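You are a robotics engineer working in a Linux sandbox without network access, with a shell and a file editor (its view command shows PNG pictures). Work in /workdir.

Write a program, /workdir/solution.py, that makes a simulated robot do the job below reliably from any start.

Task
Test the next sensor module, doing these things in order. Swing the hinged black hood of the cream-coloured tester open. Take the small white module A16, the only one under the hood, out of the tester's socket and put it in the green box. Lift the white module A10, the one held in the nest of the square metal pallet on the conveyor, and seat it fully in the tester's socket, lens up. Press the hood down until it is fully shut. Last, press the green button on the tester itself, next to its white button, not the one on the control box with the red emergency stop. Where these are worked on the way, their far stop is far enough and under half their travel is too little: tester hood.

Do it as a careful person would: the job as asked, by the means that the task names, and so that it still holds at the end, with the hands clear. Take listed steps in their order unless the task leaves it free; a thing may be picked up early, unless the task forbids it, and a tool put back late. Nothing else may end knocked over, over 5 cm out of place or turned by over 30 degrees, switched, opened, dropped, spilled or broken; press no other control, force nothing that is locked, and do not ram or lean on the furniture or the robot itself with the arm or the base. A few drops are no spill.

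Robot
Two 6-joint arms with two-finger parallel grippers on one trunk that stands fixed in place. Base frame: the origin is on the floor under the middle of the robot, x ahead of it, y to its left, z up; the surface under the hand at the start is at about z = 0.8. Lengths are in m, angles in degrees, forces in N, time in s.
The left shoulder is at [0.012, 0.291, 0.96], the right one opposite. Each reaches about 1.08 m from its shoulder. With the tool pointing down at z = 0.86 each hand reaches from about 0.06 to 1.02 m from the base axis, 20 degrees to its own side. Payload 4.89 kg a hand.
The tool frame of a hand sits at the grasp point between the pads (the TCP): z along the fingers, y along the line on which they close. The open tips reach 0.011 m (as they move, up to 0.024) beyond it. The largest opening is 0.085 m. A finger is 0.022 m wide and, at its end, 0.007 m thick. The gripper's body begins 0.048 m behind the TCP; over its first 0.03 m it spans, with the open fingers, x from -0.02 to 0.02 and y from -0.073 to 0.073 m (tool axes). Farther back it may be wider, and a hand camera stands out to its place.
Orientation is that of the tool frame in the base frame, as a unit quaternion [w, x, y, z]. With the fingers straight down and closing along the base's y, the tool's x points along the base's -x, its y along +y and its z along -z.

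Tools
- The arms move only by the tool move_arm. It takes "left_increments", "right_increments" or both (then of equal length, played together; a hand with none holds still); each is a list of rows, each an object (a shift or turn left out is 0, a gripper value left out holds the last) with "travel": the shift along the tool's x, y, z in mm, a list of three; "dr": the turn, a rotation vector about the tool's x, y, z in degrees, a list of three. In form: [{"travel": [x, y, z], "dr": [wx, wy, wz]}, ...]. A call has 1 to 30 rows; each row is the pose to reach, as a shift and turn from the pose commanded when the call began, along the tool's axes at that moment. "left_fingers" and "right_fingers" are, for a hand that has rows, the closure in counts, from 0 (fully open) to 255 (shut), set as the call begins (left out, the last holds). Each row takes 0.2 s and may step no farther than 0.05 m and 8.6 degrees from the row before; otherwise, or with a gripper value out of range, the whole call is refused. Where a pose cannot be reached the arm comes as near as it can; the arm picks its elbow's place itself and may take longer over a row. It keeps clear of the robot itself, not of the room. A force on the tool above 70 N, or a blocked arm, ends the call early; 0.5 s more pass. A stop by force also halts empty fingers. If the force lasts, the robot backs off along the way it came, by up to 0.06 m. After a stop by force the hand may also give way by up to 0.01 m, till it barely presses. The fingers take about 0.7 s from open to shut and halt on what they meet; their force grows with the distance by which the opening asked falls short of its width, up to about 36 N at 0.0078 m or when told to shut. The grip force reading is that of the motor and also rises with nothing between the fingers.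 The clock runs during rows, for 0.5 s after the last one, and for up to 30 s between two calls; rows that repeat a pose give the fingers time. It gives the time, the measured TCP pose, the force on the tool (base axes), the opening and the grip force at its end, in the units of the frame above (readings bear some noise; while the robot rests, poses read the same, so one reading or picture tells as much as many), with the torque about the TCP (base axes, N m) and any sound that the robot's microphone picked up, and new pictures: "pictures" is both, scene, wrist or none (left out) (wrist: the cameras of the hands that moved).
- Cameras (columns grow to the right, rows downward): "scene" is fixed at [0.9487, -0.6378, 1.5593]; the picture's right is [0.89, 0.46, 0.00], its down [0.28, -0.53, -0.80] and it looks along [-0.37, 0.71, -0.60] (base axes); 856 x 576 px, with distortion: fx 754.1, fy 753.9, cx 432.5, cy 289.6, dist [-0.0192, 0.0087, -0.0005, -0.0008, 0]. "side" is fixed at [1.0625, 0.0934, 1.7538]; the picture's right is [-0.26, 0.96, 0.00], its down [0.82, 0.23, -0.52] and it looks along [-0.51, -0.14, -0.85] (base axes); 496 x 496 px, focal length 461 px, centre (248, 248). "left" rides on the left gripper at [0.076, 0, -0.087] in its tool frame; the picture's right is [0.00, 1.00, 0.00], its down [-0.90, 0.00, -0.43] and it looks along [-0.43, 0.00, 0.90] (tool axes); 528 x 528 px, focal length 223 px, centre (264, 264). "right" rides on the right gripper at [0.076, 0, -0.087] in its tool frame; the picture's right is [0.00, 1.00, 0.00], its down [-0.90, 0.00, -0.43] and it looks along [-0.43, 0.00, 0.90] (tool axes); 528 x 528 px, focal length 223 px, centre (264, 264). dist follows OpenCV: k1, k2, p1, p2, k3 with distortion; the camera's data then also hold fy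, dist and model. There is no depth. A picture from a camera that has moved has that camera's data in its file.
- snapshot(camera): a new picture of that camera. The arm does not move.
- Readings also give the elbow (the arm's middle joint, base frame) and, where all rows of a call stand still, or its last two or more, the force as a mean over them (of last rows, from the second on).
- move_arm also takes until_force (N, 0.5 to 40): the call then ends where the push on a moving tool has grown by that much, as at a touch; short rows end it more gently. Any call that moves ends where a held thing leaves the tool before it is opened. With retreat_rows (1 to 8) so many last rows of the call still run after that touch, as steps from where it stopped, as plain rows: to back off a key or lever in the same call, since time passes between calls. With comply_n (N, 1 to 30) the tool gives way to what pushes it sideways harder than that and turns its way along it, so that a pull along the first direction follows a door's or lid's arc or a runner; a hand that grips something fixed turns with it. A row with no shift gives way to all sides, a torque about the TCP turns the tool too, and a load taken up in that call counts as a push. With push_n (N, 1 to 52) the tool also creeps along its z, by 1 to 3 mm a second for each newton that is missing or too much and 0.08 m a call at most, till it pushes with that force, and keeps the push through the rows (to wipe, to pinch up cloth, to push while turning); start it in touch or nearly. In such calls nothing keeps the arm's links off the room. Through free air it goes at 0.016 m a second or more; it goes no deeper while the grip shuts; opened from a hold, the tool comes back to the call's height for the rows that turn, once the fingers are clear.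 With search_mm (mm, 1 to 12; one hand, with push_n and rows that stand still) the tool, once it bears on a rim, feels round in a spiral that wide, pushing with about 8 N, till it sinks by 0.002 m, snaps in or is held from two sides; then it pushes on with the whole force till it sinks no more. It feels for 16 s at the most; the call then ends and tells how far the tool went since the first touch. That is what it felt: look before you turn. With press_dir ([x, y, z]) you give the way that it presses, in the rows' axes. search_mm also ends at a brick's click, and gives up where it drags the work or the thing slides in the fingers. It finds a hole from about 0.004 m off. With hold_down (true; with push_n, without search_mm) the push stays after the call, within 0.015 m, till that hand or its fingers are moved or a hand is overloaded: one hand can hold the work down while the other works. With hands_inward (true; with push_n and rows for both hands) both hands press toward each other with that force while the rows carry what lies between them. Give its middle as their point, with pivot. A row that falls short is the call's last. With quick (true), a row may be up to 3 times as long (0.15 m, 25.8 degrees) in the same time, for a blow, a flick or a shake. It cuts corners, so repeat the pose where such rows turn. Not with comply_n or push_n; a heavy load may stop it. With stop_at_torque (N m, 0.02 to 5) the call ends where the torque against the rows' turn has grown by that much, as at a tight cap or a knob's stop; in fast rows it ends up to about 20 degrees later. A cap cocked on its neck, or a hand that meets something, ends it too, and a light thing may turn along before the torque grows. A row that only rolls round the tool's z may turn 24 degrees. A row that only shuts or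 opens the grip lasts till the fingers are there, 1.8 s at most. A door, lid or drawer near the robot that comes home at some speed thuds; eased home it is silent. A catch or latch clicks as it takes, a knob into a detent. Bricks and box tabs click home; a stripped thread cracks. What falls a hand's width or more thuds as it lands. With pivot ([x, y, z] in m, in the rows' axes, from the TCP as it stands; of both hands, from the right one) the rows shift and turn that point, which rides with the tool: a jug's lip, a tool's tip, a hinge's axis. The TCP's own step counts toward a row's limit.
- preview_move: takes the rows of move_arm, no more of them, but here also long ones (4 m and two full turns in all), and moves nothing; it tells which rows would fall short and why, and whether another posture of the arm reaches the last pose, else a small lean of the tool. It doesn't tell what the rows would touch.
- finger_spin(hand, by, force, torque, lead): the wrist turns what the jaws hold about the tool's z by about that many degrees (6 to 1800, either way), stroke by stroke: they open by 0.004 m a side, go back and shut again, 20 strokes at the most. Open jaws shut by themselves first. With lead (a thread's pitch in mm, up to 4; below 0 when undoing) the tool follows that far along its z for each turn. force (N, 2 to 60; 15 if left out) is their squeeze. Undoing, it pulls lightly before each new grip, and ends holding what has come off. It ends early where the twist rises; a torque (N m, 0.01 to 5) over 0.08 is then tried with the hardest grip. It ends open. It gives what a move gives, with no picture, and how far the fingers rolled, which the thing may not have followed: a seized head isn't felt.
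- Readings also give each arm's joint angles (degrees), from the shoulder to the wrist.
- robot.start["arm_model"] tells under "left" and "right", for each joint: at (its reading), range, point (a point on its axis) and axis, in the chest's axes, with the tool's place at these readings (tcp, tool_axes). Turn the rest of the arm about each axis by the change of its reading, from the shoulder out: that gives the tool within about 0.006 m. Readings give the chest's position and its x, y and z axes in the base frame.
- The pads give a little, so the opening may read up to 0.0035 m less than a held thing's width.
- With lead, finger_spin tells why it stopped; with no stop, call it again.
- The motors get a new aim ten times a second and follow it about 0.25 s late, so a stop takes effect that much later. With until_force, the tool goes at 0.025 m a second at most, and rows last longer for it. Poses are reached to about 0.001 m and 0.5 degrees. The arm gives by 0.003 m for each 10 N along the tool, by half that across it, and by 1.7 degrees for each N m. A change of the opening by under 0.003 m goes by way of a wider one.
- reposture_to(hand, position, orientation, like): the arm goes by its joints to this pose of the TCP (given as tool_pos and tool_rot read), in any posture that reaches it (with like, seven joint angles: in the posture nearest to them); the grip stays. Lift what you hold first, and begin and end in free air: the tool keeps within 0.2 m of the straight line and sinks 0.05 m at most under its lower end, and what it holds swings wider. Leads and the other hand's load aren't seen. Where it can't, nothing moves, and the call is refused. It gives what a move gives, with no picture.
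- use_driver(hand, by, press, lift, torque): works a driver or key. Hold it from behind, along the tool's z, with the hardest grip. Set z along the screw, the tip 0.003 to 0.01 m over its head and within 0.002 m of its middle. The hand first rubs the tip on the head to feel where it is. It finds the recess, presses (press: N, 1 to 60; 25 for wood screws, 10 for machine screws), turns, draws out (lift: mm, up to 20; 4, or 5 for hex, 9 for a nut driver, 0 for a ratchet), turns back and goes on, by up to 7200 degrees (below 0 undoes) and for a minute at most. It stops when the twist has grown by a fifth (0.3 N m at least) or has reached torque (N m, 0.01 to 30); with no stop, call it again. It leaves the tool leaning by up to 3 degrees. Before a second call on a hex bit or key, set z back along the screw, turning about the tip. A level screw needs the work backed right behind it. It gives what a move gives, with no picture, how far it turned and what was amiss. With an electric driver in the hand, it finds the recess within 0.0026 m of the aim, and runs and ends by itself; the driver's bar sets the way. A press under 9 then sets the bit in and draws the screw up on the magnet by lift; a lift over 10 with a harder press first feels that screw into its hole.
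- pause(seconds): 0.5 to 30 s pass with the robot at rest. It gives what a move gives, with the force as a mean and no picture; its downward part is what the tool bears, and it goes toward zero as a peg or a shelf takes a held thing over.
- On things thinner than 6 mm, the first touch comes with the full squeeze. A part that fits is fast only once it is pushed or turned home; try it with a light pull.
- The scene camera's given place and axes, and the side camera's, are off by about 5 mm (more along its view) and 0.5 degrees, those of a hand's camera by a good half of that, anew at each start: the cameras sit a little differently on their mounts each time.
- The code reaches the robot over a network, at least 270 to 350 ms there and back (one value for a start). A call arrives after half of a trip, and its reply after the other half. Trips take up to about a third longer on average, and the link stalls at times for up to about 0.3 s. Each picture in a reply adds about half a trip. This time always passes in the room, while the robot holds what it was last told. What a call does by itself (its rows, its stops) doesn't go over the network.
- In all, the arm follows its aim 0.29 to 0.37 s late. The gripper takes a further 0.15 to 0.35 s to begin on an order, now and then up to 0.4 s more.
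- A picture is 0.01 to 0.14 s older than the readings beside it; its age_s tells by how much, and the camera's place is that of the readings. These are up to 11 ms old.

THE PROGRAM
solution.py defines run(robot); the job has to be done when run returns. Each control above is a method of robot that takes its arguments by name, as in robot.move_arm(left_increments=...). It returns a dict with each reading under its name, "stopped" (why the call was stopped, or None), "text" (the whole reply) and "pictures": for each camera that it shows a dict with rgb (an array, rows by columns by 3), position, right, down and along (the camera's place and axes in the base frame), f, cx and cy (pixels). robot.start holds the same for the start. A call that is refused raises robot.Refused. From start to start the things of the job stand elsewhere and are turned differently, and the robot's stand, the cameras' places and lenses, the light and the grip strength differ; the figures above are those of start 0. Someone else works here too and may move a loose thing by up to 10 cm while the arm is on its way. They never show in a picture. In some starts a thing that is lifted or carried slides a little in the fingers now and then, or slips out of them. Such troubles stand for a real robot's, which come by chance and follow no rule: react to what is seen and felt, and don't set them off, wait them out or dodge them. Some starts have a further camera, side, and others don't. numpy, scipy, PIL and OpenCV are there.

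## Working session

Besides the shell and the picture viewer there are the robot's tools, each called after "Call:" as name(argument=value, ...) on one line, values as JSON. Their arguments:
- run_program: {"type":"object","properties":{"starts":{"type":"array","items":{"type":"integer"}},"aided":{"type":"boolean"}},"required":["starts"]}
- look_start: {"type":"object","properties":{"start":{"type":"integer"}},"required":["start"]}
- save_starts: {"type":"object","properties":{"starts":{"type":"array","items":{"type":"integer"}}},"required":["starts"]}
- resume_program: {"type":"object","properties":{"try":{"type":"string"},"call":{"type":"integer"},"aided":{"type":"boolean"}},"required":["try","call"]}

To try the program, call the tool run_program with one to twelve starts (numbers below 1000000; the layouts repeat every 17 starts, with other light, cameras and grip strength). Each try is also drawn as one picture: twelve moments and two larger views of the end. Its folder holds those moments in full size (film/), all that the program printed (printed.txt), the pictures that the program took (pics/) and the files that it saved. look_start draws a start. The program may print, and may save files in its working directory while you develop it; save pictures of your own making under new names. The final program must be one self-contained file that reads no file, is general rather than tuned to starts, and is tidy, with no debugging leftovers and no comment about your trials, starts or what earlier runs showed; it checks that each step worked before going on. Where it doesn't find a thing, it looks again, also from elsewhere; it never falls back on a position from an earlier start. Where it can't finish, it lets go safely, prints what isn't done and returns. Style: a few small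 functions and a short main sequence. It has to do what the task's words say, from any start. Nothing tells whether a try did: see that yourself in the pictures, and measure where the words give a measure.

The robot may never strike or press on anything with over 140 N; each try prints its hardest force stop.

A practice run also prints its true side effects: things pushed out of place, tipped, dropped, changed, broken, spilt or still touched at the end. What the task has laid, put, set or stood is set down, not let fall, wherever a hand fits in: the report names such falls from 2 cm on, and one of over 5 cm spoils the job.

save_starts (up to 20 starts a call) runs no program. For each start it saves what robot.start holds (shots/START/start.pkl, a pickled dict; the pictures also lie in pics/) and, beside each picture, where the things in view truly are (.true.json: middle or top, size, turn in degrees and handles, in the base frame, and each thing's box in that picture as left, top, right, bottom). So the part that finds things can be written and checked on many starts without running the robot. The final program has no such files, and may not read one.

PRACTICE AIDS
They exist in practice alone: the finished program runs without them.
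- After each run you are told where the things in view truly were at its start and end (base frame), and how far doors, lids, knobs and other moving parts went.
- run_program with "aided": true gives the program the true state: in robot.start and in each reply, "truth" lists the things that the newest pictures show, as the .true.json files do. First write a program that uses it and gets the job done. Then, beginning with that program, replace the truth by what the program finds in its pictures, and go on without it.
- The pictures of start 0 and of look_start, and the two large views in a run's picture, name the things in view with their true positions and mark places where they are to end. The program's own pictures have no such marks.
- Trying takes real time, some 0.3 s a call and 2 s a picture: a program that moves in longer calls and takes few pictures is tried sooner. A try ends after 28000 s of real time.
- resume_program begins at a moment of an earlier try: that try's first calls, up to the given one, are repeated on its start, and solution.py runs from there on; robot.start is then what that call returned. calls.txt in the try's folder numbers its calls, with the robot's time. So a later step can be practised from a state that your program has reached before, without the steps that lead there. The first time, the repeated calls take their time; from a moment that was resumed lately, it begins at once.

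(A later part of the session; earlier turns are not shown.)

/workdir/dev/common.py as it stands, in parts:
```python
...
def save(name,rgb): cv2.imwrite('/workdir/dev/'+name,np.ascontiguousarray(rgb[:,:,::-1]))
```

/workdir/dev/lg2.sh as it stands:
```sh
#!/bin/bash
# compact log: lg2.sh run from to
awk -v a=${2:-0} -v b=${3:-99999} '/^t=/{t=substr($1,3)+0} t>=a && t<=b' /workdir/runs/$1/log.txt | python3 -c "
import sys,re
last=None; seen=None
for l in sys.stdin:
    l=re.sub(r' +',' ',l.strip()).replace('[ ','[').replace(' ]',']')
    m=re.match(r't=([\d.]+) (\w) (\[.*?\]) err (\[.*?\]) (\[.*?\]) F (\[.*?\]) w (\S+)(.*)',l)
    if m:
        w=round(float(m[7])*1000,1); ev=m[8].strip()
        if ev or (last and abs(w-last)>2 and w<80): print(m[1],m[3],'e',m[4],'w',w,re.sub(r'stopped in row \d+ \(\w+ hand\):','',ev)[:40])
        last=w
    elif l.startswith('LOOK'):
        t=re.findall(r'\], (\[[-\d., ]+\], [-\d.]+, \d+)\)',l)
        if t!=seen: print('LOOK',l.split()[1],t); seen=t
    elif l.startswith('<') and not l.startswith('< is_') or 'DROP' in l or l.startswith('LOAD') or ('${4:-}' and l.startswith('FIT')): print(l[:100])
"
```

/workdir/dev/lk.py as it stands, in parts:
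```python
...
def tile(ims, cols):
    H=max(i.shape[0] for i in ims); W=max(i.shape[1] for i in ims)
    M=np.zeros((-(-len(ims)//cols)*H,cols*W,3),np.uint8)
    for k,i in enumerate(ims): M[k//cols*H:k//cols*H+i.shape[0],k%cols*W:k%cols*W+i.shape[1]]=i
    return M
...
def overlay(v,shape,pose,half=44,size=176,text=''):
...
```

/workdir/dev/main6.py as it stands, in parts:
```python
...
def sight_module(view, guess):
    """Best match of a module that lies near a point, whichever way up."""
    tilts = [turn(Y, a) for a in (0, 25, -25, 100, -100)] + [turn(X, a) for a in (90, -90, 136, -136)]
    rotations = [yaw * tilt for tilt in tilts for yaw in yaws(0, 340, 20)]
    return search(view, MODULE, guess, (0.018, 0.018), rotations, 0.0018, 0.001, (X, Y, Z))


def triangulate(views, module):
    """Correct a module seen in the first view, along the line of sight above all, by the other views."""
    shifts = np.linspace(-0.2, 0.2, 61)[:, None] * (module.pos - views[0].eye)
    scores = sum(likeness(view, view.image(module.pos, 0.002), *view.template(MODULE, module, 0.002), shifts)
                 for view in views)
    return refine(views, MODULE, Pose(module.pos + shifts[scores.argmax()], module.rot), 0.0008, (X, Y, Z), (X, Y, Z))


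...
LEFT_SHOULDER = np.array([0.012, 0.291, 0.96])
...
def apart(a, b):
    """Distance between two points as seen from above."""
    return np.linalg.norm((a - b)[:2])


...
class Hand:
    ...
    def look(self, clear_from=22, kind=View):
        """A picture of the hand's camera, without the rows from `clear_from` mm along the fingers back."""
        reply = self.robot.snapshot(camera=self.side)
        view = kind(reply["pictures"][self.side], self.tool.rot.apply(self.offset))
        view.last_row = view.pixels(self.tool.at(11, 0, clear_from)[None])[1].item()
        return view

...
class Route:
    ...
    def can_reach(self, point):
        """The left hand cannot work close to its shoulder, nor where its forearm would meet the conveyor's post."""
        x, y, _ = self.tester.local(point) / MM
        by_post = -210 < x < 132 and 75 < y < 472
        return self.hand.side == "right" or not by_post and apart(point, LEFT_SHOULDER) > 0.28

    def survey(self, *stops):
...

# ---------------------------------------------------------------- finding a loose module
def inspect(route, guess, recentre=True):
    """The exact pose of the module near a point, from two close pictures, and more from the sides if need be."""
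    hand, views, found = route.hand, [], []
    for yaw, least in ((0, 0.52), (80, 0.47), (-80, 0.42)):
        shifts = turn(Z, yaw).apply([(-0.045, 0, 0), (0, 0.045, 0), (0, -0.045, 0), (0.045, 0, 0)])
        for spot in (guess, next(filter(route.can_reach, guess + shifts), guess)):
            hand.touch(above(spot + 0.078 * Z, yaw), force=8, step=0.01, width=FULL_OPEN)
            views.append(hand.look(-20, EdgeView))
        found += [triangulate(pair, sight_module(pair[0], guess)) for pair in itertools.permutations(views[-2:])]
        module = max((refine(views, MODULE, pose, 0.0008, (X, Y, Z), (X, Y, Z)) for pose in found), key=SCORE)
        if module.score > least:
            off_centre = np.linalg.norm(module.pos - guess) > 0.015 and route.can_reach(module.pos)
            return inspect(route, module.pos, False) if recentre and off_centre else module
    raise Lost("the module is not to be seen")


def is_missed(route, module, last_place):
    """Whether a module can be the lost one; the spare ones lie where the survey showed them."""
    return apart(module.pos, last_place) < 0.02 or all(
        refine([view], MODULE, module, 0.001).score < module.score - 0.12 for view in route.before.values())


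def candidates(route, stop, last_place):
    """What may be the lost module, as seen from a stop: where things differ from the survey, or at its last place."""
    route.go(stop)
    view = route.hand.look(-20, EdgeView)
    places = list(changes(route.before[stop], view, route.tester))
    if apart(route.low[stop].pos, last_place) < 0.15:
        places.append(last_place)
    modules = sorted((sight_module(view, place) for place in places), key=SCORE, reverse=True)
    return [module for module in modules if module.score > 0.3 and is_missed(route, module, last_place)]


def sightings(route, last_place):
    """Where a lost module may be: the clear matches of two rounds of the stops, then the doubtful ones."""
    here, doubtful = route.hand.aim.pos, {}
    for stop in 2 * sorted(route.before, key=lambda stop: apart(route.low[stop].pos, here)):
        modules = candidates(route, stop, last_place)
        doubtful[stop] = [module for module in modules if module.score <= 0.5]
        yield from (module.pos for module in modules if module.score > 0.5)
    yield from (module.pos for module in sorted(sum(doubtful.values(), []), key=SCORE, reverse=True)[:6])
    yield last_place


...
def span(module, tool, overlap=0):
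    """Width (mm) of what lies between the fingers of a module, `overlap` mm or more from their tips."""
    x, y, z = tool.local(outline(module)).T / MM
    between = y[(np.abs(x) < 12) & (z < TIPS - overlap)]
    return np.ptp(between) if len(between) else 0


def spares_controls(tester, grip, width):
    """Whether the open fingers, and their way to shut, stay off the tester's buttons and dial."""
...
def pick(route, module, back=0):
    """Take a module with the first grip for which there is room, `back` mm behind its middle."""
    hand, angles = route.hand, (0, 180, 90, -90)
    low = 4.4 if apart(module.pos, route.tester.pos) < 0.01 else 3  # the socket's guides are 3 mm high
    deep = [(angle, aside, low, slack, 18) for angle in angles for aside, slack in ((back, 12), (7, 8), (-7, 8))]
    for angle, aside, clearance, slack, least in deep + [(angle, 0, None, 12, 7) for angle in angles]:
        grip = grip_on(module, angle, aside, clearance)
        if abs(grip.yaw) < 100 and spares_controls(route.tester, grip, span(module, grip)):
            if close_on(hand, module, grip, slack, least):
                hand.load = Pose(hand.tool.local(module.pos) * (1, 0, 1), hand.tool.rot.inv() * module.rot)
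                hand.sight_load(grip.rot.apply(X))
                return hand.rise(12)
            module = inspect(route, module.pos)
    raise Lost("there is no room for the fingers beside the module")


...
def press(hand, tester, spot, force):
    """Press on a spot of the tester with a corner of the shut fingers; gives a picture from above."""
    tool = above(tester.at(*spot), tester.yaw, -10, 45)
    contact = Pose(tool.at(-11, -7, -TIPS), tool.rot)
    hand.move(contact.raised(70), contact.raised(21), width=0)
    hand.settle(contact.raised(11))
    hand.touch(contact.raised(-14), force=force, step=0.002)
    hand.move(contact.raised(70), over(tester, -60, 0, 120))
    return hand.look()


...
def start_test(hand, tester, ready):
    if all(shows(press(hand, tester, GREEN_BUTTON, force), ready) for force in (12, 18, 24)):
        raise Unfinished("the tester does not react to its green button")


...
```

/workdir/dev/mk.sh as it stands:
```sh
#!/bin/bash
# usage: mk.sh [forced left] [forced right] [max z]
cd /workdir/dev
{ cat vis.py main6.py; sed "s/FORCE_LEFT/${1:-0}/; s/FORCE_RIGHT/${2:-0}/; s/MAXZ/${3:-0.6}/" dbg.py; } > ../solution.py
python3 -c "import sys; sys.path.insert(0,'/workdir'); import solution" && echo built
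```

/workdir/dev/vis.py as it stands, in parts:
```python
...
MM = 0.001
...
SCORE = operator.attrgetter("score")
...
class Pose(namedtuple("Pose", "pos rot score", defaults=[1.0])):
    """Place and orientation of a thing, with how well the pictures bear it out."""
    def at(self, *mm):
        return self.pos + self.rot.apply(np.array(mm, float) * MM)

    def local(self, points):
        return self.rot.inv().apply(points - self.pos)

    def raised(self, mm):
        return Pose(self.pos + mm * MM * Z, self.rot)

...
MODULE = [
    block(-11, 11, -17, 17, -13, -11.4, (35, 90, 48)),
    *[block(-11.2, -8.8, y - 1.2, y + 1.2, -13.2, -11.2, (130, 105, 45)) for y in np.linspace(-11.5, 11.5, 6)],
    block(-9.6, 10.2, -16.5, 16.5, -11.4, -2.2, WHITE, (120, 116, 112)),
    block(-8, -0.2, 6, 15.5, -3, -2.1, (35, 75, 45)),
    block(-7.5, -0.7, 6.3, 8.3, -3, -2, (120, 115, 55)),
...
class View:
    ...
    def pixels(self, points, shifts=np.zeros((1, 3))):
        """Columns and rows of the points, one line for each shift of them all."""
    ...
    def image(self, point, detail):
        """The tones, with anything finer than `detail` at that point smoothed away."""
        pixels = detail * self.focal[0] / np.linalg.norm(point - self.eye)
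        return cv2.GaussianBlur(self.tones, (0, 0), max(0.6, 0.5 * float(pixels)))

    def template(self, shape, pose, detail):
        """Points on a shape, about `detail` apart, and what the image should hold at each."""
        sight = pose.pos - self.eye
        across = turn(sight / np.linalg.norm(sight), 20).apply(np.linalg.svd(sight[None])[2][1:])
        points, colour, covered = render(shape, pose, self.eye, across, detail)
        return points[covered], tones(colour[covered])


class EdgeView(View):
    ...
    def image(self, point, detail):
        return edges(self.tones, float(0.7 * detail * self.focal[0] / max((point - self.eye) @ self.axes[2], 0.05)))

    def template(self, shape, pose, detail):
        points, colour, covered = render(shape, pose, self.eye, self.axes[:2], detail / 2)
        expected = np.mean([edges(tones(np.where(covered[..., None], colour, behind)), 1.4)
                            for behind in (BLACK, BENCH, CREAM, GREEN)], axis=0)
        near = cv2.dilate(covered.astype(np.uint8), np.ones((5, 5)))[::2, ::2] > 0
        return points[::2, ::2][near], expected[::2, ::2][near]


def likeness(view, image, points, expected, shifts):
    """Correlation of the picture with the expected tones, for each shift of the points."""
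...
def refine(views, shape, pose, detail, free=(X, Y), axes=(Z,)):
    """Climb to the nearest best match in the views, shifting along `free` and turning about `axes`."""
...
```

```bash
cd /workdir/dev; ./lg2.sh 020_start41 225 460 | cut -c1-130 | tail -45; tail -8 /workdir/runs/020_start41/log.txt | cut -c1-220; echo; ./lg2.sh 020_start47 65 300 1 | cut -c1-120 | head -60
```

```text
LOOK 19 ['[0.413, 0.076, 0.817], -139.0, 90']
238.3 [0.4132 0.0761 0.8575] e [1. 0.4 -0.4] w 35.0 
248.2 [0.413 0.0754 0.8273] e [0. 0. -0.1] w 21.6 
< close_on True
LOOK 20 ['[0.413, 0.076, 0.817], -54.0, 90']
LOAD [-0.7 -0.7 -0.] [0.3 -0. 9.6]
< pick None
LOOK 21 ['[0.275, 0.056, 0.865], -85.0, 90']
262.7 [0.274 0.0569 0.81] e [0.9 0.4 21.2] w 21.6  TOUCH
264.9 [0.2749 0.0573 0.8312] e [0.2 0.9 -0.1] w 31.7 
< put_down [0.27461575 0.05733566 0.82161268]
LOOK 22 ['[0.275, 0.058, 0.821], 180.0, 90']
< inspect [0.2752 0.0584 0.8213] yaw -72.7 tilt 92.5 head -0 score 0.54
LOOK 29 []
LOOK 30 ['[0.839, 0.368, 0.963], -90.0, 0']
333.9 [0.8372 0.3679 1.006] e [-2.3 -4.4 0.4] w 46.5 
343.8 [0.8377 0.3677 0.9756] e [0. 0. 0.2] w 34.1 
< close_on True
LOOK 33 ['[0.839, 0.368, 0.963], -91.0, 0']
LOAD [-1. 0. -0.] [-1.6 -0. 13.8]
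< pick None
FORCED DROP [0.587 0.515 0.908]
352.5 [0.5007 0.5155 0.8932] e [-0.1 3.2 -1.6] w 59.6 
355.1 [0.5007 0.5155 0.8932] e [-0.1 3.1 -1.6] w 0.0 
< carry_to_tester raised Lost('forced')
LOOK 34 ['[0.615, 0.522, 0.811], -167.0, 124']
< inspect [0.6157 0.522 0.8108] yaw -77.4 tilt 122.9 head 96 score 0.68
< recover [0.6157 0.522 0.8108] yaw -77.4 tilt 122.9 head 96 score 0.68
393.2 [0.6164 0.5154 0.8892] e [-0.4 4.8 -1.4] w 85.4  the arm was blocked
395.4 [0.6164 0.5154 0.8592] e [-0.6 16.8 23.5] w 49.2  the arm was blocked (forearm on somethi
< close_on False
< inspect [0.6157 0.5219 0.8108] yaw -77.3 tilt 122.8 head 96 score 0.67
421.8 [0.6172 0.5087 0.8868] e [-1.9 16. -1.6] w 85.2  the arm was blocked
424.8 [0.6172 0.5087 0.8568] e [-2.1 21.5 9.8] w 45.7  the arm was blocked (forearm on somethi
< close_on False
< inspect [0.6157 0.5219 0.8108] yaw -77.8 tilt 123.1 head 96 score 0.68
451.6 [0.6157 0.5217 0.8616] e [-0.6 1.8 24.8] w 46.0  the arm was blocked
454.5 [0.6151 0.5235 0.9329] e [0.8 0. -40.8] w 46.0  the arm was blocked
< close_on raised Unfinished('the arm does not get to its goal')
< pick raised Unfinished('the arm does not get to its goal')
456.7 [0.6159 0.5235 0.8921] e [0. 0.2 0.1] w 56.1 
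458.1 [0.6159 0.5235 0.9371] e [-0.1 0.4 -36.9] w 56.1  the arm was blocked
t=450.2 l [0.6157 0.5217 0.8916] err [-1.1  1.8 -0.5] [ 0.1 -0.2  0.3] F [0.1, -0.2, -0.1] w 0.0853  
t=451.6 l [0.6157 0.5217 0.8616] err [-0.6  1.8 24.8] [ 0.1 -0.1  0.6] F [-0.3, 0.9, -0.8] w 0.046  stopped in row 3 (left hand): the arm was blocked
t=453.3 l [0.6151 0.5235 0.8879] err [0.6 0.1 0.2] [0. 0. 0.] F [-0.8, 0.2, -0.9] w 0.046  
t=454.5 l [0.6151 0.5235 0.9329] err [  0.8   0.  -40.8] [ 0.1 -0.1 -0. ] F [-0.1, 0.2, 0.4] w 0.046  stopped in row 2 (left hand): the arm was blocked
< close_on raised Unfinished('the arm does not get to its goal')
< pick raised Unfinished('the arm does not get to its goal')
t=456.7 l [0.6159 0.5235 0.8921] err [0.  0.2 0.1] [0. 0. 0.] F [0.1, -0.3, 0.4] w 0.0561  
t=458.1 l [0.6159 0.5235 0.9371] err [ -0.1   0.4 -36.9] [0. 0. 0.] F [-0.3, 1.1, -0.2] w 0.0561  stopped in row 3 (left hand): the arm was blocked

< close_on True
LOOK 7 ['[0.622, -0.005, 0.858], -91.0, 0']
LOAD [-1. 0. -0.] [-0.3 -0. 15.8]
< pick None
FORCED DROP [0.443 0.003 0.884]
73.4 [0.4027 0.0253 0.8758] e [0. -0.5 -0.2] w 59.8 
76.0 [0.4027 0.0253 0.8758] e [0.3 -0.1 -0.2] w 0.2 
LOOK 8 ['[0.45, -0.007, 0.814], -88.0, 0']
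FIT ['MODULE'] [0.447 -0.0014 0.812] yaw -179.0 tilt 99 score 0.33 from [0.453 0.005 0.812]
FIT ['MODULE'] [0.5092 -0.0203 0.853] yaw 4.3 tilt 123 score 0.41 from [0.517 -0.03 0.853]
FIT ['MODULE'] [0.4384 -0.045 0.812] yaw -6.0 tilt 123 score 0.26 from [0.452 -0.03 0.812]
FIT ['MODULE'] [0.6158 -0.0111 0.853] yaw -1.4 tilt 152 score 0.41 from [0.617 -0.011 0.853]
FIT ['MODULE'] [0.4498 -0.0069 0.812] yaw 3.7 tilt 2 score 0.49 from [0.452 -0.015 0.812]
FIT ['MODULE'] [0.4609 -0.0195 0.853] yaw 94.9 tilt 109 score 0.21 from [0.467 -0.015 0.853]
FIT ['MODULE'] [0.5315 -0.0112 0.853] yaw -2.0 tilt 147 score 0.26 from [0.527 -0.016 0.853]
FIT ['MODULE'] [0.4365 -0.1827 0.812] yaw -69.4 tilt 95 score 0.21 from [0.426 -0.185 0.812]
FIT ['MODULE'] [0.5267 -0.0608 0.853] yaw -97.7 tilt 109 score 0.30 from [0.532 -0.051 0.853]
FIT ['MODULE'] [0.5289 0.01 0.853] yaw -86.3 tilt 91 score 0.37 from [0.538 0.019 0.853]
FIT ['MODULE'] [0.4777 -0.1897 0.812] yaw -118.0 tilt 92 score 0.28 from [0.466 -0.205 0.812]
FIT ['MODULE'] [0.6122 -0.0106 0.857] yaw 177.4 tilt 155 score 0.39 from [0.622 -0.005 0.857]
FIT ['MODULE'] [0.4484 -0.013 0.812] yaw 33.2 tilt 86 score 0.33 from [0.452 -0. 0.812]
FIT ['MODULE'] [0.5097 -0.0205 0.853] yaw 1.4 tilt 129 score 0.41 from [0.517 -0.03 0.853]
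FIT ['MODULE'] [0.4382 -0.0469 0.812] yaw 7.3 tilt 122 score 0.26 from [0.452 -0.035 0.812]
FIT ['MODULE'] [0.6191 -0.0104 0.853] yaw 172.6 tilt 153 score 0.42 from [0.617 -0.011 0.853]
FIT ['MODULE'] [0.4496 -0.0068 0.812] yaw 2.3 tilt 1 score 0.48 from [0.452 -0.015 0.812]
FIT ['MODULE'] [0.4545 -0.0244 0.853] yaw -90.7 tilt 94 score 0.24 from [0.467 -0.015 0.853]
FIT ['MODULE'] [0.5285 -0.0588 0.853] yaw -173.9 tilt 123 score 0.30 from [0.532 -0.041 0.853]
FIT ['MODULE'] [0.4387 -0.1795 0.812] yaw -51.8 tilt 110 score 0.20 from [0.426 -0.185 0.812]
FIT ['MODULE'] [0.5288 0.0094 0.853] yaw -71.2 tilt 92 score 0.37 from [0.527 -0.006 0.853]
FIT ['MODULE'] [0.4801 -0.1917 0.812] yaw 46.4 tilt 88 score 0.27 from [0.466 -0.205 0.812]
FIT ['MODULE'] [0.5288 0.0098 0.853] yaw -88.7 tilt 90 score 0.37 from [0.553 0.019 0.853]
FIT ['MODULE'] [0.6127 -0.0103 0.857] yaw 178.7 tilt 156 score 0.41 from [0.622 -0.005 0.857]
FIT ['MODULE'] [0.4513 -0.0071 0.812] yaw 2.4 tilt 7 score 0.38 from [0.45 -0.007 0.812]
FIT ['MODULE'] [0.4496 0.0014 0.812] yaw 179.7 tilt 99 score 0.37 from [0.45 -0.007 0.812]
FIT ['MODULE'] [0.4502 -0.0044 0.812] yaw 3.5 tilt 4 score 0.60 from [0.45 -0.007 0.812]
FIT ['MODULE'] [0.4502 -0.004 0.812] yaw 3.3 tilt 3 score 0.58 from [0.45 -0.007 0.812]
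FIT ['MODULE'] [0.4483 -0.0081 0.812] yaw 2.9 tilt 3 score 0.62 from [0.45 -0.007 0.812]
FIT ['MODULE'] [0.4479 -0.0085 0.812] yaw 3.2 tilt 2 score 0.60 from [0.45 -0.007 0.812]
< inspect raised Lost('the module is not to be seen')
FIT ['MODULE'] [0.6344 0.0024 0.853] yaw -0.0 tilt 113 score 0.42 from [0.619 -0.01 0.853]
FIT ['MODULE'] [0.6315 -0.0046 0.853] yaw -161.3 tilt 120 score 0.38 from [0.619 -0.01 0.853]
FIT ['MODULE'] [0.6215 0. 0.853] yaw -178.1 tilt 122 score 0.39 from [0.619 -0.01 0.853]
FIT ['MODULE'] [0.6205 -0.0105 0.853] yaw 1.5 tilt 165 score 0.31 from [0.619 -0.01 0.853]
FIT ['MODULE'] [0.6198 -0.0091 0.853] yaw 176.3 tilt 125 score 0.50 from [0.619 -0.01 0.853]
FIT ['MODULE'] [0.6205 -0.0085 0.853] yaw 160.1 tilt 106 score 0.45 from [0.619 -0.01 0.853]
< inspect raised Lost('the module is not to be seen')
< recover raised Unfinished('the module is lost, or lies where the arm cannot get at it')
```

```bash
cd /workdir/dev; ./lg2.sh 020_start43 150 430 1 | cut -c1-120 | grep -v "score 0.[12]" | head -70; for r in 34 42 46; do grep -A5 "^> press" /workdir/runs/020_start$r/log.txt | grep TOUCH | cut -c1-150; done
```

```text
155.1 [0.8371 0.3178 1.006] e [0.1 2.4 0.8] w 46.4 
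163.2 [0.8372 0.3182 0.976] e [0. -0.1 0.] w 34.1 
< close_on True
LOOK 20 ['[0.839, 0.318, 0.963], -90.0, 0']
LOAD [-1. 0. -0.] [-2.4 0. 14.]
< pick None
FORCED DROP [0.812 0.33 1.014]
169.3 [0.7724 0.3841 1.014] e [-1.2 -0.5 0.3] w 60.0 
172.2 [0.7724 0.3841 1.014] e [-1.2 -0.8 0.2] w 0.0 
< carry_to_tester raised Lost('forced')
LOOK 21 ['[0.807, 0.343, 0.978], -126.0, 46']
FIT ['MODULE'] [0.8011 0.3461 0.956] yaw -33.2 tilt 117 score 0.35 from [0.812 0.344 0.956]
FIT ['MODULE'] [0.7906 0.3367 0.982] yaw -43.0 tilt 92 score 0.41 from [0.787 0.339 0.982]
FIT ['MODULE'] [0.8414 0.31 0.956] yaw -0.0 tilt 84 score 0.35 from [0.842 0.324 0.956]
FIT ['MODULE'] [0.8427 0.3175 0.962] yaw -42.0 tilt 95 score 0.41 from [0.84 0.318 0.962]
LOOK 23 []
LOOK 24 ['[0.346, 0.028, 0.818], -90.0, 0']
FIT ['MODULE'] [0.4888 -0.0161 0.853] yaw -91.9 tilt 20 score 0.36 from [0.497 -0.026 0.853]
LOOK 27 ['[0.807, 0.343, 0.978], -126.0, 46']
FIT ['MODULE'] [0.8278 0.3524 0.956] yaw -95.3 tilt 8 score 0.31 from [0.812 0.349 0.956]
FIT ['MODULE'] [0.8038 0.3466 0.982] yaw 178.2 tilt 58 score 0.38 from [0.792 0.334 0.982]
FIT ['MODULE'] [0.8425 0.3433 0.956] yaw -2.0 tilt 93 score 0.34 from [0.842 0.329 0.956]
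FIT ['MODULE'] [0.838 0.3208 0.962] yaw -4.0 tilt 111 score 0.34 from [0.84 0.318 0.962]
LOOK 29 []
LOOK 30 ['[0.346, 0.028, 0.818], -90.0, 0']
LOOK 33 ['[0.807, 0.343, 0.978], -126.0, 46']
FIT ['MODULE'] [0.8495 0.318 0.962] yaw 179.2 tilt 107 score 0.47 from [0.838 0.321 0.962]
FIT ['MODULE'] [0.8478 0.3178 0.962] yaw 179.5 tilt 97 score 0.49 from [0.838 0.321 0.962]
FIT ['MODULE'] [0.8542 0.3224 0.962] yaw -174.5 tilt 129 score 0.33 from [0.838 0.321 0.962]
FIT ['MODULE'] [0.849 0.3375 0.962] yaw -0.5 tilt 111 score 0.42 from [0.838 0.321 0.962]
FIT ['MODULE'] [0.8474 0.3313 0.962] yaw -179.7 tilt 104 score 0.41 from [0.838 0.321 0.962]
< inspect raised Lost('the module is not to be seen')
FIT ['MODULE'] [0.844 0.3429 0.956] yaw -2.2 tilt 98 score 0.37 from [0.828 0.352 0.956]
FIT ['MODULE'] [0.8414 0.3425 0.956] yaw 0.0 tilt 90 score 0.31 from [0.828 0.352 0.956]
FIT ['MODULE'] [0.825 0.3627 0.956] yaw -171.4 tilt 139 score 0.34 from [0.828 0.352 0.956]
FIT ['MODULE'] [0.8312 0.3475 0.956] yaw -99.0 tilt 31 score 0.32 from [0.828 0.352 0.956]
FIT ['MODULE'] [0.8356 0.3427 0.956] yaw 179.0 tilt 104 score 0.39 from [0.828 0.352 0.956]
FIT ['MODULE'] [0.8362 0.3394 0.956] yaw -179.0 tilt 99 score 0.35 from [0.828 0.352 0.956]
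< inspect raised Lost('the module is not to be seen')
< recover raised Unfinished('the module is lost, or lies where the arm cannot get at it')
t=452.0 r [ 0.6591 -0.1014  0.8948] err [ 0.4 -0.3 12.8] [-0.  -0.2 -0.5] F [-0.5, 0.4, 1.2] w 0.0  stopped in row 12 (right hand): TOUCH
t=466.1 r [ 0.5509 -0.1508  0.8588] err [-0.3 -0.7 10.7] [0.  0.1 0. ] F [0.5, 0.5, 3.2] w 0.0 click stopped in row 12 (right hand): TOUCH
t=310.9 r [ 0.608  -0.0026  0.8948] err [-0.1  0.5 13. ] [ 0.1 -0.  -0.4] F [0.3, -1.2, 0.9] w 0.0  stopped in row 12 (right hand): TOUCH
t=322.8 r [ 0.5    -0.0527  0.8588] err [ 0.2 -0.2 10.5] [-0.1  0.1 -0.1] F [0.5, 0.0, 2.8] w 0.0 click stopped in row 12 (right hand): TOUCH
t=429.2 r [ 0.6089 -0.0528  0.8948] err [-0.1  0.3 12.9] [-0.1  0.   0.5] F [0.3, 0.1, 1.9] w 0.0003  stopped in row 13 (right hand): TOUCH
t=442.8 r [ 0.5009 -0.1028  0.8588] err [ 0.5  0.1 10.2] [ 0.1 -0.  -0.2] F [-0.6, 1.2, 2.7] w 0.0003 click stopped in row 12 (right hand): TOUCH
```

```bash
cd /workdir/dev; cat lk.py; cat t21.py; cat sv.py; grep -n "LOOK" /workdir/runs/020_start47/log.txt | cut -c1-110 | sed -n 8,22p; grep -h "blocked" /workdir/runs/020_start41/log.txt | cut -c1-260 | head -3
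```

```text
import pickle, glob, sys
from vis import *
from common import save
def look(run, n, past=True, kind=View):
    e = pickle.load(open(f'/workdir/runs/{run}/look{n:02d}.pkl','rb'))
    p = dict(e['pic']); p['rgb'] = cv2.imdecode(np.frombuffer(p['rgb'], np.uint8), 1)
    tool = Pose(e['tool'][0], Rotation.from_quat(e['tool'][1]))
    v = kind(p, tool.rot.apply(e['offset'])); v.rgb = p['rgb']
    if not past: v.last_row = v.pixels(tool.at(11,0,22)[None])[1].item()
    return v, tool, e
def ortho(v, pose, hx, hy, res):
    xs, ys = np.arange(-hx, hx+res/2, res), np.arange(-hy, hy+res/2, res)
    P = np.stack([*np.meshgrid(xs, ys, indexing='ij'), np.zeros((len(xs), len(ys)))], -1).reshape(-1,3)*MM
    u, w = v.pixels(pose.pos + pose.rot.apply(P))
    return cv2.remap(v.rgb, u.reshape(len(xs),-1), w.reshape(len(xs),-1), cv2.INTER_CUBIC)
def tile(ims, cols):
    H=max(i.shape[0] for i in ims); W=max(i.shape[1] for i in ims)
    M=np.zeros((-(-len(ims)//cols)*H,cols*W,3),np.uint8)
    for k,i in enumerate(ims): M[k//cols*H:k//cols*H+i.shape[0],k%cols*W:k%cols*W+i.shape[1]]=i
    return M
I = Rotation.identity()

def overlay(v,shape,pose,half=44,size=176,text=''):
    u,w=[int(a.item()) for a in v.pixels(pose.pos[None])]; sc=size/(2*half)
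    big=cv2.copyMakeBorder(v.rgb,200,200,200,200,0)
    im=cv2.resize(big[w+200-half:w+200+half,u+200-half:u+200+half],(size,size),interpolation=cv2.INTER_CUBIC)
    P,c,m=render(shape,pose,v.eye,v.axes[:2],0.00025)
    e=cv2.Canny(c.astype(np.uint8),60,120)>0
    x,y=v.pixels(P[e]); x=((x[0]+.5-u+half)*sc).astype(int); y=((y[0]+.5-w+half)*sc).astype(int); k=(x>=0)&(x<size)&(y>=0)&(y<size)
    im[y[k],x[k]]=(255,0,0); cv2.putText(im,text,(2,12),0,0.42,(255,255,0)); return im
import sys,re,glob,pickle; sys.path.insert(0,'/workdir/dev')
from lk import *
exec(open('main5.py').read().split('# ---------------------------------------------------------------- moving')[0])
from multiprocessing import Pool
def cases():
    out=[]
    for f in sorted(glob.glob('/workdir/runs/01[34]*/log.txt')):
        run=f.split('/')[-2]; cur=None
        for l in open(f):
            if l.startswith('> inspect') or l.startswith('< inspect'):
                if cur and len(cur['looks'])>=4: out.append(cur)
                cur=dict(run=run,looks=[],guess=None) if l[0]=='>' else None
            elif cur is not None:
                m=re.match(r'\s+LOOK (\d+)',l)
                if m: cur['looks'].append(int(m[1]))
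                m=re.search(r'from \[(.*?)\]',l)
                if m: cur['guess']=np.array(m[1].split(),float)
    return out
def do(c):
    vs=[];T=[]
    for n in c['looks']:
        v,tool,e=look(c['run'],n,kind=EdgeView); v.last_row=v.pixels(tool.at(11,0,-20)[None])[1].item(); vs.append(v)
        T+=[t for t in e['truth'] if t['name']=='sensor module']
    t=min(T,key=lambda t:np.linalg.norm(t['centre']-c['guess'])) if T else None
    d=np.linalg.norm(t['centre']-c['guess'])*1000 if t else 999
    res=[];cands=[]
    for k in range(0,len(vs),2):
        pair=vs[k:k+2]
        new=[triangulate(p,sight_module(p[0],c['guess'])) for p in (pair,pair[::-1])]
        cands+=new
        best=max(new,key=SCORE)
        joint=max((refine(vs[:k+2],MODULE,m,0.0008,(X,Y,Z),(X,Y,Z)) for m in cands),key=SCORE) if k else best
        err=lambda m: '%3.0fmm %3.0f'%(np.linalg.norm(m.pos-t['centre'])*1000, m.tilt-t['tilt']) if t else ''
        res.append('%.2f(%s)'%(best.score,err(best))+(' J%.2f(%s)'%(joint.score,err(joint)) if k else ''))
    return '%s %3d d=%3.0f tilt %3s | '%(c['run'][1:3]+c['run'][9:],c['looks'][0],d,t['tilt'] if t else '')+' | '.join(res)
if __name__=='__main__':
    C=cases(); print(len(C),flush=True)
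    with Pool(2) as p:
        for r in p.imap(do,C): print(r,flush=True)
from lk import *
run=sys.argv[1]; ims=[]
for a in sys.argv[2:]:
    run,n=(a.split(':') if ':' in a else (run,a))
    v,tool,e=look(run,int(n)); im=v.rgb.copy(); cv2.putText(im,f'{run} {n}',(4,16),0,0.55,(255,255,0),1); ims.append(im)
save('a.png',tile(ims,3 if len(ims)!=4 else 2))
38:  LOOK 7 [([0.3, -0.0, 14.8], [0.622, -0.005, 0.858], -91.0, 0)] [([0.378, 0.023, 0.817], 92.0)]
48:  LOOK 8 [([-47.7, -32.2, 185.4], [0.45, -0.007, 0.814], -88.0, 0)] [([0.378, 0.023, 0.817], 92.0)]
57:  LOOK 9 [([172.3, -2.5, 183.9], [0.45, -0.007, 0.814], -88.0, 0)] [([0.378, 0.023, 0.817], 92.0)]
78:  LOOK 10 [([-47.7, -32.7, 184.9], [0.45, -0.007, 0.814], -88.0, 0)] [([0.378, 0.023, 0.817], 92.0)]
87:  LOOK 11 [([171.9, -1.8, 184.3], [0.45, -0.007, 0.814], -88.0, 0)] [([0.378, 0.023, 0.817], 92.0)]
112:  LOOK 12 [([-0.3, -0.5, 75.7], [0.45, -0.007, 0.814], -88.0, 0)] [([0.378, 0.023, 0.817], 92.0)]
114:  LOOK 13 [([-45.3, -0.9, 76.3], [0.45, -0.007, 0.814], -88.0, 0)] [([0.378, 0.023, 0.817], 92.0)]
118:  LOOK 14 [([-0.2, -1.0, 75.8], [0.45, -0.007, 0.814], -88.0, 0)] [([0.378, 0.023, 0.817], 92.0)]
120:  LOOK 15 [([-44.6, -1.1, 76.2], [0.45, -0.007, 0.814], -88.0, 0)] [([0.378, 0.023, 0.817], 92.0)]
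124:  LOOK 16 [([-1.3, 0.6, 75.8], [0.45, -0.007, 0.814], -88.0, 0)] [([0.378, 0.023, 0.817], 92.0)]
126:  LOOK 17 [([-45.7, 0.7, 75.5], [0.45, -0.007, 0.814], -88.0, 0)] [([0.378, 0.023, 0.817], 92.0)]
133:  LOOK 18 [([169.1, 2.6, 117.0], [0.45, -0.007, 0.814], -88.0, 0)] [([0.378, 0.023, 0.817], 92.0)]
135:  LOOK 19 [([124.1, 2.9, 116.7], [0.45, -0.007, 0.814], -88.0, 0)] [([0.378, 0.023, 0.817], 92.0)]
139:  LOOK 20 [([26.3, 166.6, 117.0], [0.45, -0.007, 0.814], -88.0, 0)] [([0.378, 0.023, 0.817], 92.0)]
141:  LOOK 21 [([-18.5, 166.8, 117.1], [0.45, -0.007, 0.814], -88.0, 0)] [([0.378, 0.023, 0.817], 92.0)]
t=393.2 l [0.6164 0.5154 0.8892] err [-0.4  4.8 -1.4] [-0.8  0.3 -3.3] F [-1.3, 1.3, 0.4] w 0.0854  stopped in row 21 (left hand): the arm was blocked
t=395.4 l [0.6164 0.5154 0.8592] err [-0.6 16.8 23.5] [-0.9  0.1 -2.5] F [-0.1, -0.2, 0.5] w 0.0492  stopped in row 4 (left hand): the arm was blocked (forearm on something outside)
t=421.8 l [0.6172 0.5087 0.8868] err [-1.9 16.  -1.6] [ -2.7   2.  -13.7] F [0.3, 0.4, 0.5] w 0.0852  stopped in row 19 (left hand): the arm was blocked
```

```bash
cd /workdir/dev; cat > t23.py <<'EOF'
import sys; sys.path.insert(0,'/workdir/dev')
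from lk import *
exec(open('main6.py').read().split('# ---------------------------------------------------------------- moving')[0])
np.set_printoptions(suppress=True,precision=4)
run=sys.argv[1]; guess=np.array(eval(sys.argv[2])); vs=[]; found=[]; ims=[]
for n in map(int,sys.argv[3:]):
    v,tool,e=look(run,n,kind=EdgeView); v.last_row=v.pixels(tool.at(11,0,-20)[None])[1].item(); vs.append(v)
print(e['offset'])
for k in range(2,len(vs)+1,2):
    new=[triangulate(p,sight_module(p[0],guess)) for p in itertools.permutations(vs[k-2:k])]
    found+=new
    for m in new: print('pair',m.pos,round(m.yaw),round(m.tilt),round(m.score,2))
    m=max((refine(vs[:k],MODULE,m,0.0008,(X,Y,Z),(X,Y,Z)) for m in found),key=SCORE)
    print('joint',m.pos,round(m.yaw),round(m.tilt),round(m.score,2),[round(float(likeness(v,v.image(m.pos,0.0008),*v.template(MODULE,m,0.0008),np.zeros((1,3)))[0]),2) for v in vs[:k]])
save('a.png',tile([overlay(v,MODULE,m,44,264) for v in vs],3))
EOF
python3 t23.py 020_start47 "[0.45,-0.007,0.812]" 12 13 14 15 16 17
```

```text
[-0.0006 -0.0015  0.0013]
pair [ 0.4509 -0.0072  0.8133] 3 7 0.29
pair [0.4431 0.0021 0.8217] -180 97 0.33
joint [0.4431 0.0021 0.8217] -180 97 0.33 [0.3, 0.36]
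pair [ 0.4502 -0.0052  0.8137] 3 4 0.55
pair [ 0.4502 -0.0049  0.8132] 3 4 0.55
joint [ 0.4497 -0.0066  0.8156] 3 4 0.39 [0.34, 0.17, 0.49, 0.51]
pair [ 0.4481 -0.008   0.8127] 3 3 0.58
pair [ 0.448  -0.0078  0.8132] 3 3 0.59
joint [ 0.4486 -0.0065  0.8157] 5 1 0.38 [0.3, 0.18, 0.42, 0.42, 0.53, 0.44]
```

View /workdir/dev/a.png

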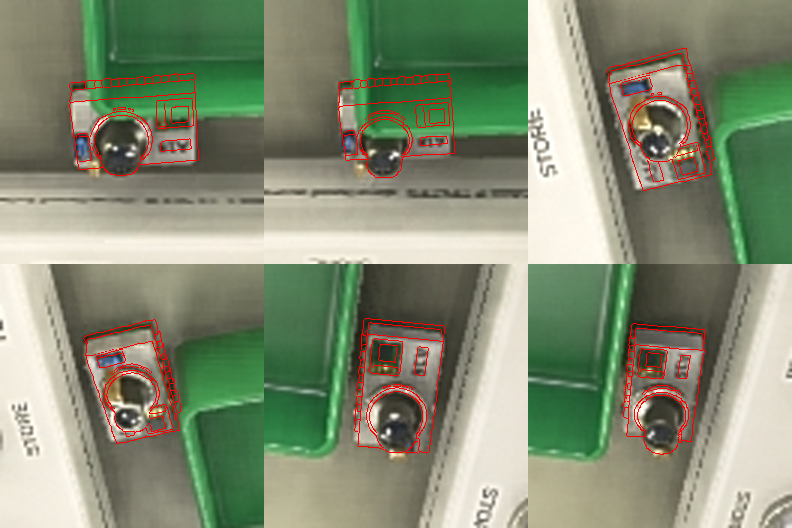

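```bash
cd /workdir/dev; grep -n "LOOK" /workdir/runs/020_start43/log.txt | cut -c1-100 | sed -n 34,46p; python3 t23.py 020_start43 "[0.812,0.344,0.956]" 39 40 41 42 43 44
```

```text
163:  LOOK 33 [([30.2, 22.7, 61.9], [0.807, 0.343, 0.978], -126.0, 46)] [([0.345, 0.027, 0.817], -68
165:  LOOK 34 [([-14.4, 22.4, 61.6], [0.807, 0.343, 0.978], -126.0, 46)] [([0.345, 0.027, 0.817], -6
169:  LOOK 35 [([-17.2, 33.5, 61.9], [0.807, 0.343, 0.978], -126.0, 46)] [([0.345, 0.027, 0.817], -6
171:  LOOK 36 [([-62.0, 34.0, 62.0], [0.807, 0.343, 0.978], -126.0, 46)] [([0.345, 0.027, 0.817], -6
175:  LOOK 37 [([27.4, -26.0, 61.7], [0.807, 0.343, 0.978], -126.0, 46)] [([0.345, 0.027, 0.817], -6
177:  LOOK 38 [([-17.4, -26.4, 62.3], [0.807, 0.343, 0.978], -126.0, 46)] [([0.345, 0.027, 0.817], -
184:  LOOK 39 [([19.9, -9.9, 55.8], [0.807, 0.343, 0.978], -126.0, 46)] [([0.345, 0.027, 0.817], -68
186:  LOOK 40 [([-25.0, -9.4, 56.0], [0.807, 0.343, 0.978], -126.0, 46)] [([0.345, 0.027, 0.817], -6
190:  LOOK 41 [([12.5, 18.4, 56.3], [0.807, 0.343, 0.978], -126.0, 46)] [([0.345, 0.027, 0.817], -68
192:  LOOK 42 [([-31.7, 17.8, 56.2], [0.807, 0.343, 0.978], -126.0, 46)] [([0.345, 0.027, 0.817], -6
196:  LOOK 43 [([-5.4, -21.4, 56.1], [0.807, 0.343, 0.978], -126.0, 46)] [([0.345, 0.027, 0.817], -6
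198:  LOOK 44 [([-50.2, -21.2, 55.6], [0.807, 0.343, 0.978], -126.0, 46)] [([0.345, 0.027, 0.817], -
[ 0.0006 -0.0009  0.0021]
pair [0.7993 0.3429 0.9667] -35 134 0.3
pair [0.7986 0.3428 0.9666] -35 131 0.31
joint [0.7986 0.3429 0.9667] -35 131 0.31 [0.29, 0.33]
pair [0.8311 0.369  0.9442] -85 148 0.2
pair [0.8113 0.3294 0.9517] -8 94 0.18
joint [0.7984 0.3428 0.9676] -37 134 0.27 [0.26, 0.33, 0.26, 0.23]
pair [0.807  0.3428 0.978 ] -35 44 0.5
pair [0.7966 0.3432 0.9652] -34 128 0.32
joint [0.807  0.3434 0.9788] -36 46 0.48 [0.54, 0.49, 0.44, 0.41, 0.51, 0.49]
```

View /workdir/dev/a.png

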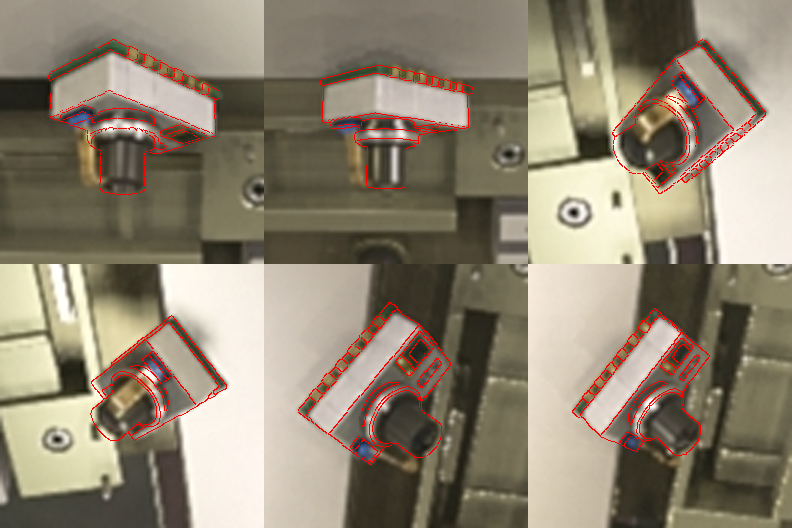

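```bash
cd /workdir/dev; python3 - <<'EOF'
s=open('main6.py').read()
def rep(a,b):
    global s
    assert s.count(a)==1,(s.count(a),a)
    s=s.replace(a,b)
rep("(0, 25, -25, 100, -100)","(0, 25, -25, 55, -55, 100, -100)")
rep('''        module = max((refine(views, MODULE, pose, 0.0008, (X, Y, Z), (X, Y, Z)) for pose in found), key=SCORE)
''','''        module = max(found, key=SCORE)
        if module.score < CLEAR:
            module = max((refine(views, MODULE, pose, 0.0008, (X, Y, Z), (X, Y, Z)) for pose in found), key=SCORE)
''')
rep("((0, 0.52), (80, 0.47), (-80, 0.42))","((0, CLEAR), (80, 0.47), (-80, 0.42))")
rep('''# ---------------------------------------------------------------- finding a loose module
''','''# ---------------------------------------------------------------- finding a loose module
CLEAR = 0.51  # a match better than this is clearly a module


''')
rep('''    modules = sorted((sight_module(view, place) for place in places), key=SCORE, reverse=True)
    return [module for module in modules if module.score > 0.3 and is_missed(route, module, last_place)]
''','''    modules = [sight_module(view, place) for place in places]
    modules = [module for module in modules if module.score > 0.3 and is_missed(route, module, last_place)]
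    strongest_change = [Pose(place, None, 0.4) for place in places[:1]]
    return sorted(modules + strongest_change, key=SCORE, reverse=True)
''')
rep("if module.score <= 0.5]","if module.score <= CLEAR]")
rep("if module.score > 0.5)","if module.score > CLEAR)")
rep("reverse=True)[:6])","reverse=True)[:10])")
rep('''        """The left hand cannot work close to its shoulder, nor where its forearm would meet the conveyor's post."""
        x, y, _ = self.tester.local(point) / MM
        by_post = -210 < x < 132 and 75 < y < 472
        return self.hand.side == "right" or not by_post and apart(point, LEFT_SHOULDER) > 0.28
''','''        """The forearms have to stay off the post beside the conveyor, and the left hand off its own shoulder."""
        x, y, _ = self.tester.local(point) / MM
        if self.hand.side == "right":
            return x < -160 or y < 170
        return not (-210 < x < 132 and 75 < y < 472) and apart(point, LEFT_SHOULDER) > 0.28
''')
rep('''        if abs(grip.yaw) < 100 and spares_controls(route.tester, grip, span(module, grip)):
''','''        wrist = grip.at(0, 0, -250)
        if abs(grip.yaw) < 100 and route.can_reach(wrist) and spares_controls(route.tester, grip, span(module, grip)):
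''')
rep("for force in (12, 18, 24)","for force in (16, 24, 30)")
rep("contact.raised(-14)","contact.raised(-16)")
open('main6.py','w').write(s)
EOF
cat vis.py main6.py | awk 'length>120{print NR": "length": "$0}'; ./mk.sh 2 1 0.6; python3 t23.py 020_start43 "[0.812,0.344,0.956]" 39 40 41 42 43 44
```

```text
built
[ 0.0006 -0.0009  0.0021]
pair [0.8076 0.343  0.9773] 145 46 0.35
pair [0.8076 0.3425 0.9771] 149 46 0.33
joint [0.8075 0.3431 0.9774] 146 46 0.35 [0.31, 0.38]
pair [0.8311 0.369  0.9442] -85 148 0.2
pair [0.8113 0.3294 0.9517] -8 94 0.18
joint [0.8067 0.3434 0.9794] 142 43 0.29 [0.29, 0.35, 0.27, 0.25]
pair [0.807  0.3424 0.9775] -36 47 0.5
pair [0.807  0.3426 0.9779] -37 48 0.5
joint [0.807  0.3434 0.9787] -36 46 0.48 [0.55, 0.5, 0.43, 0.41, 0.51, 0.49]
```

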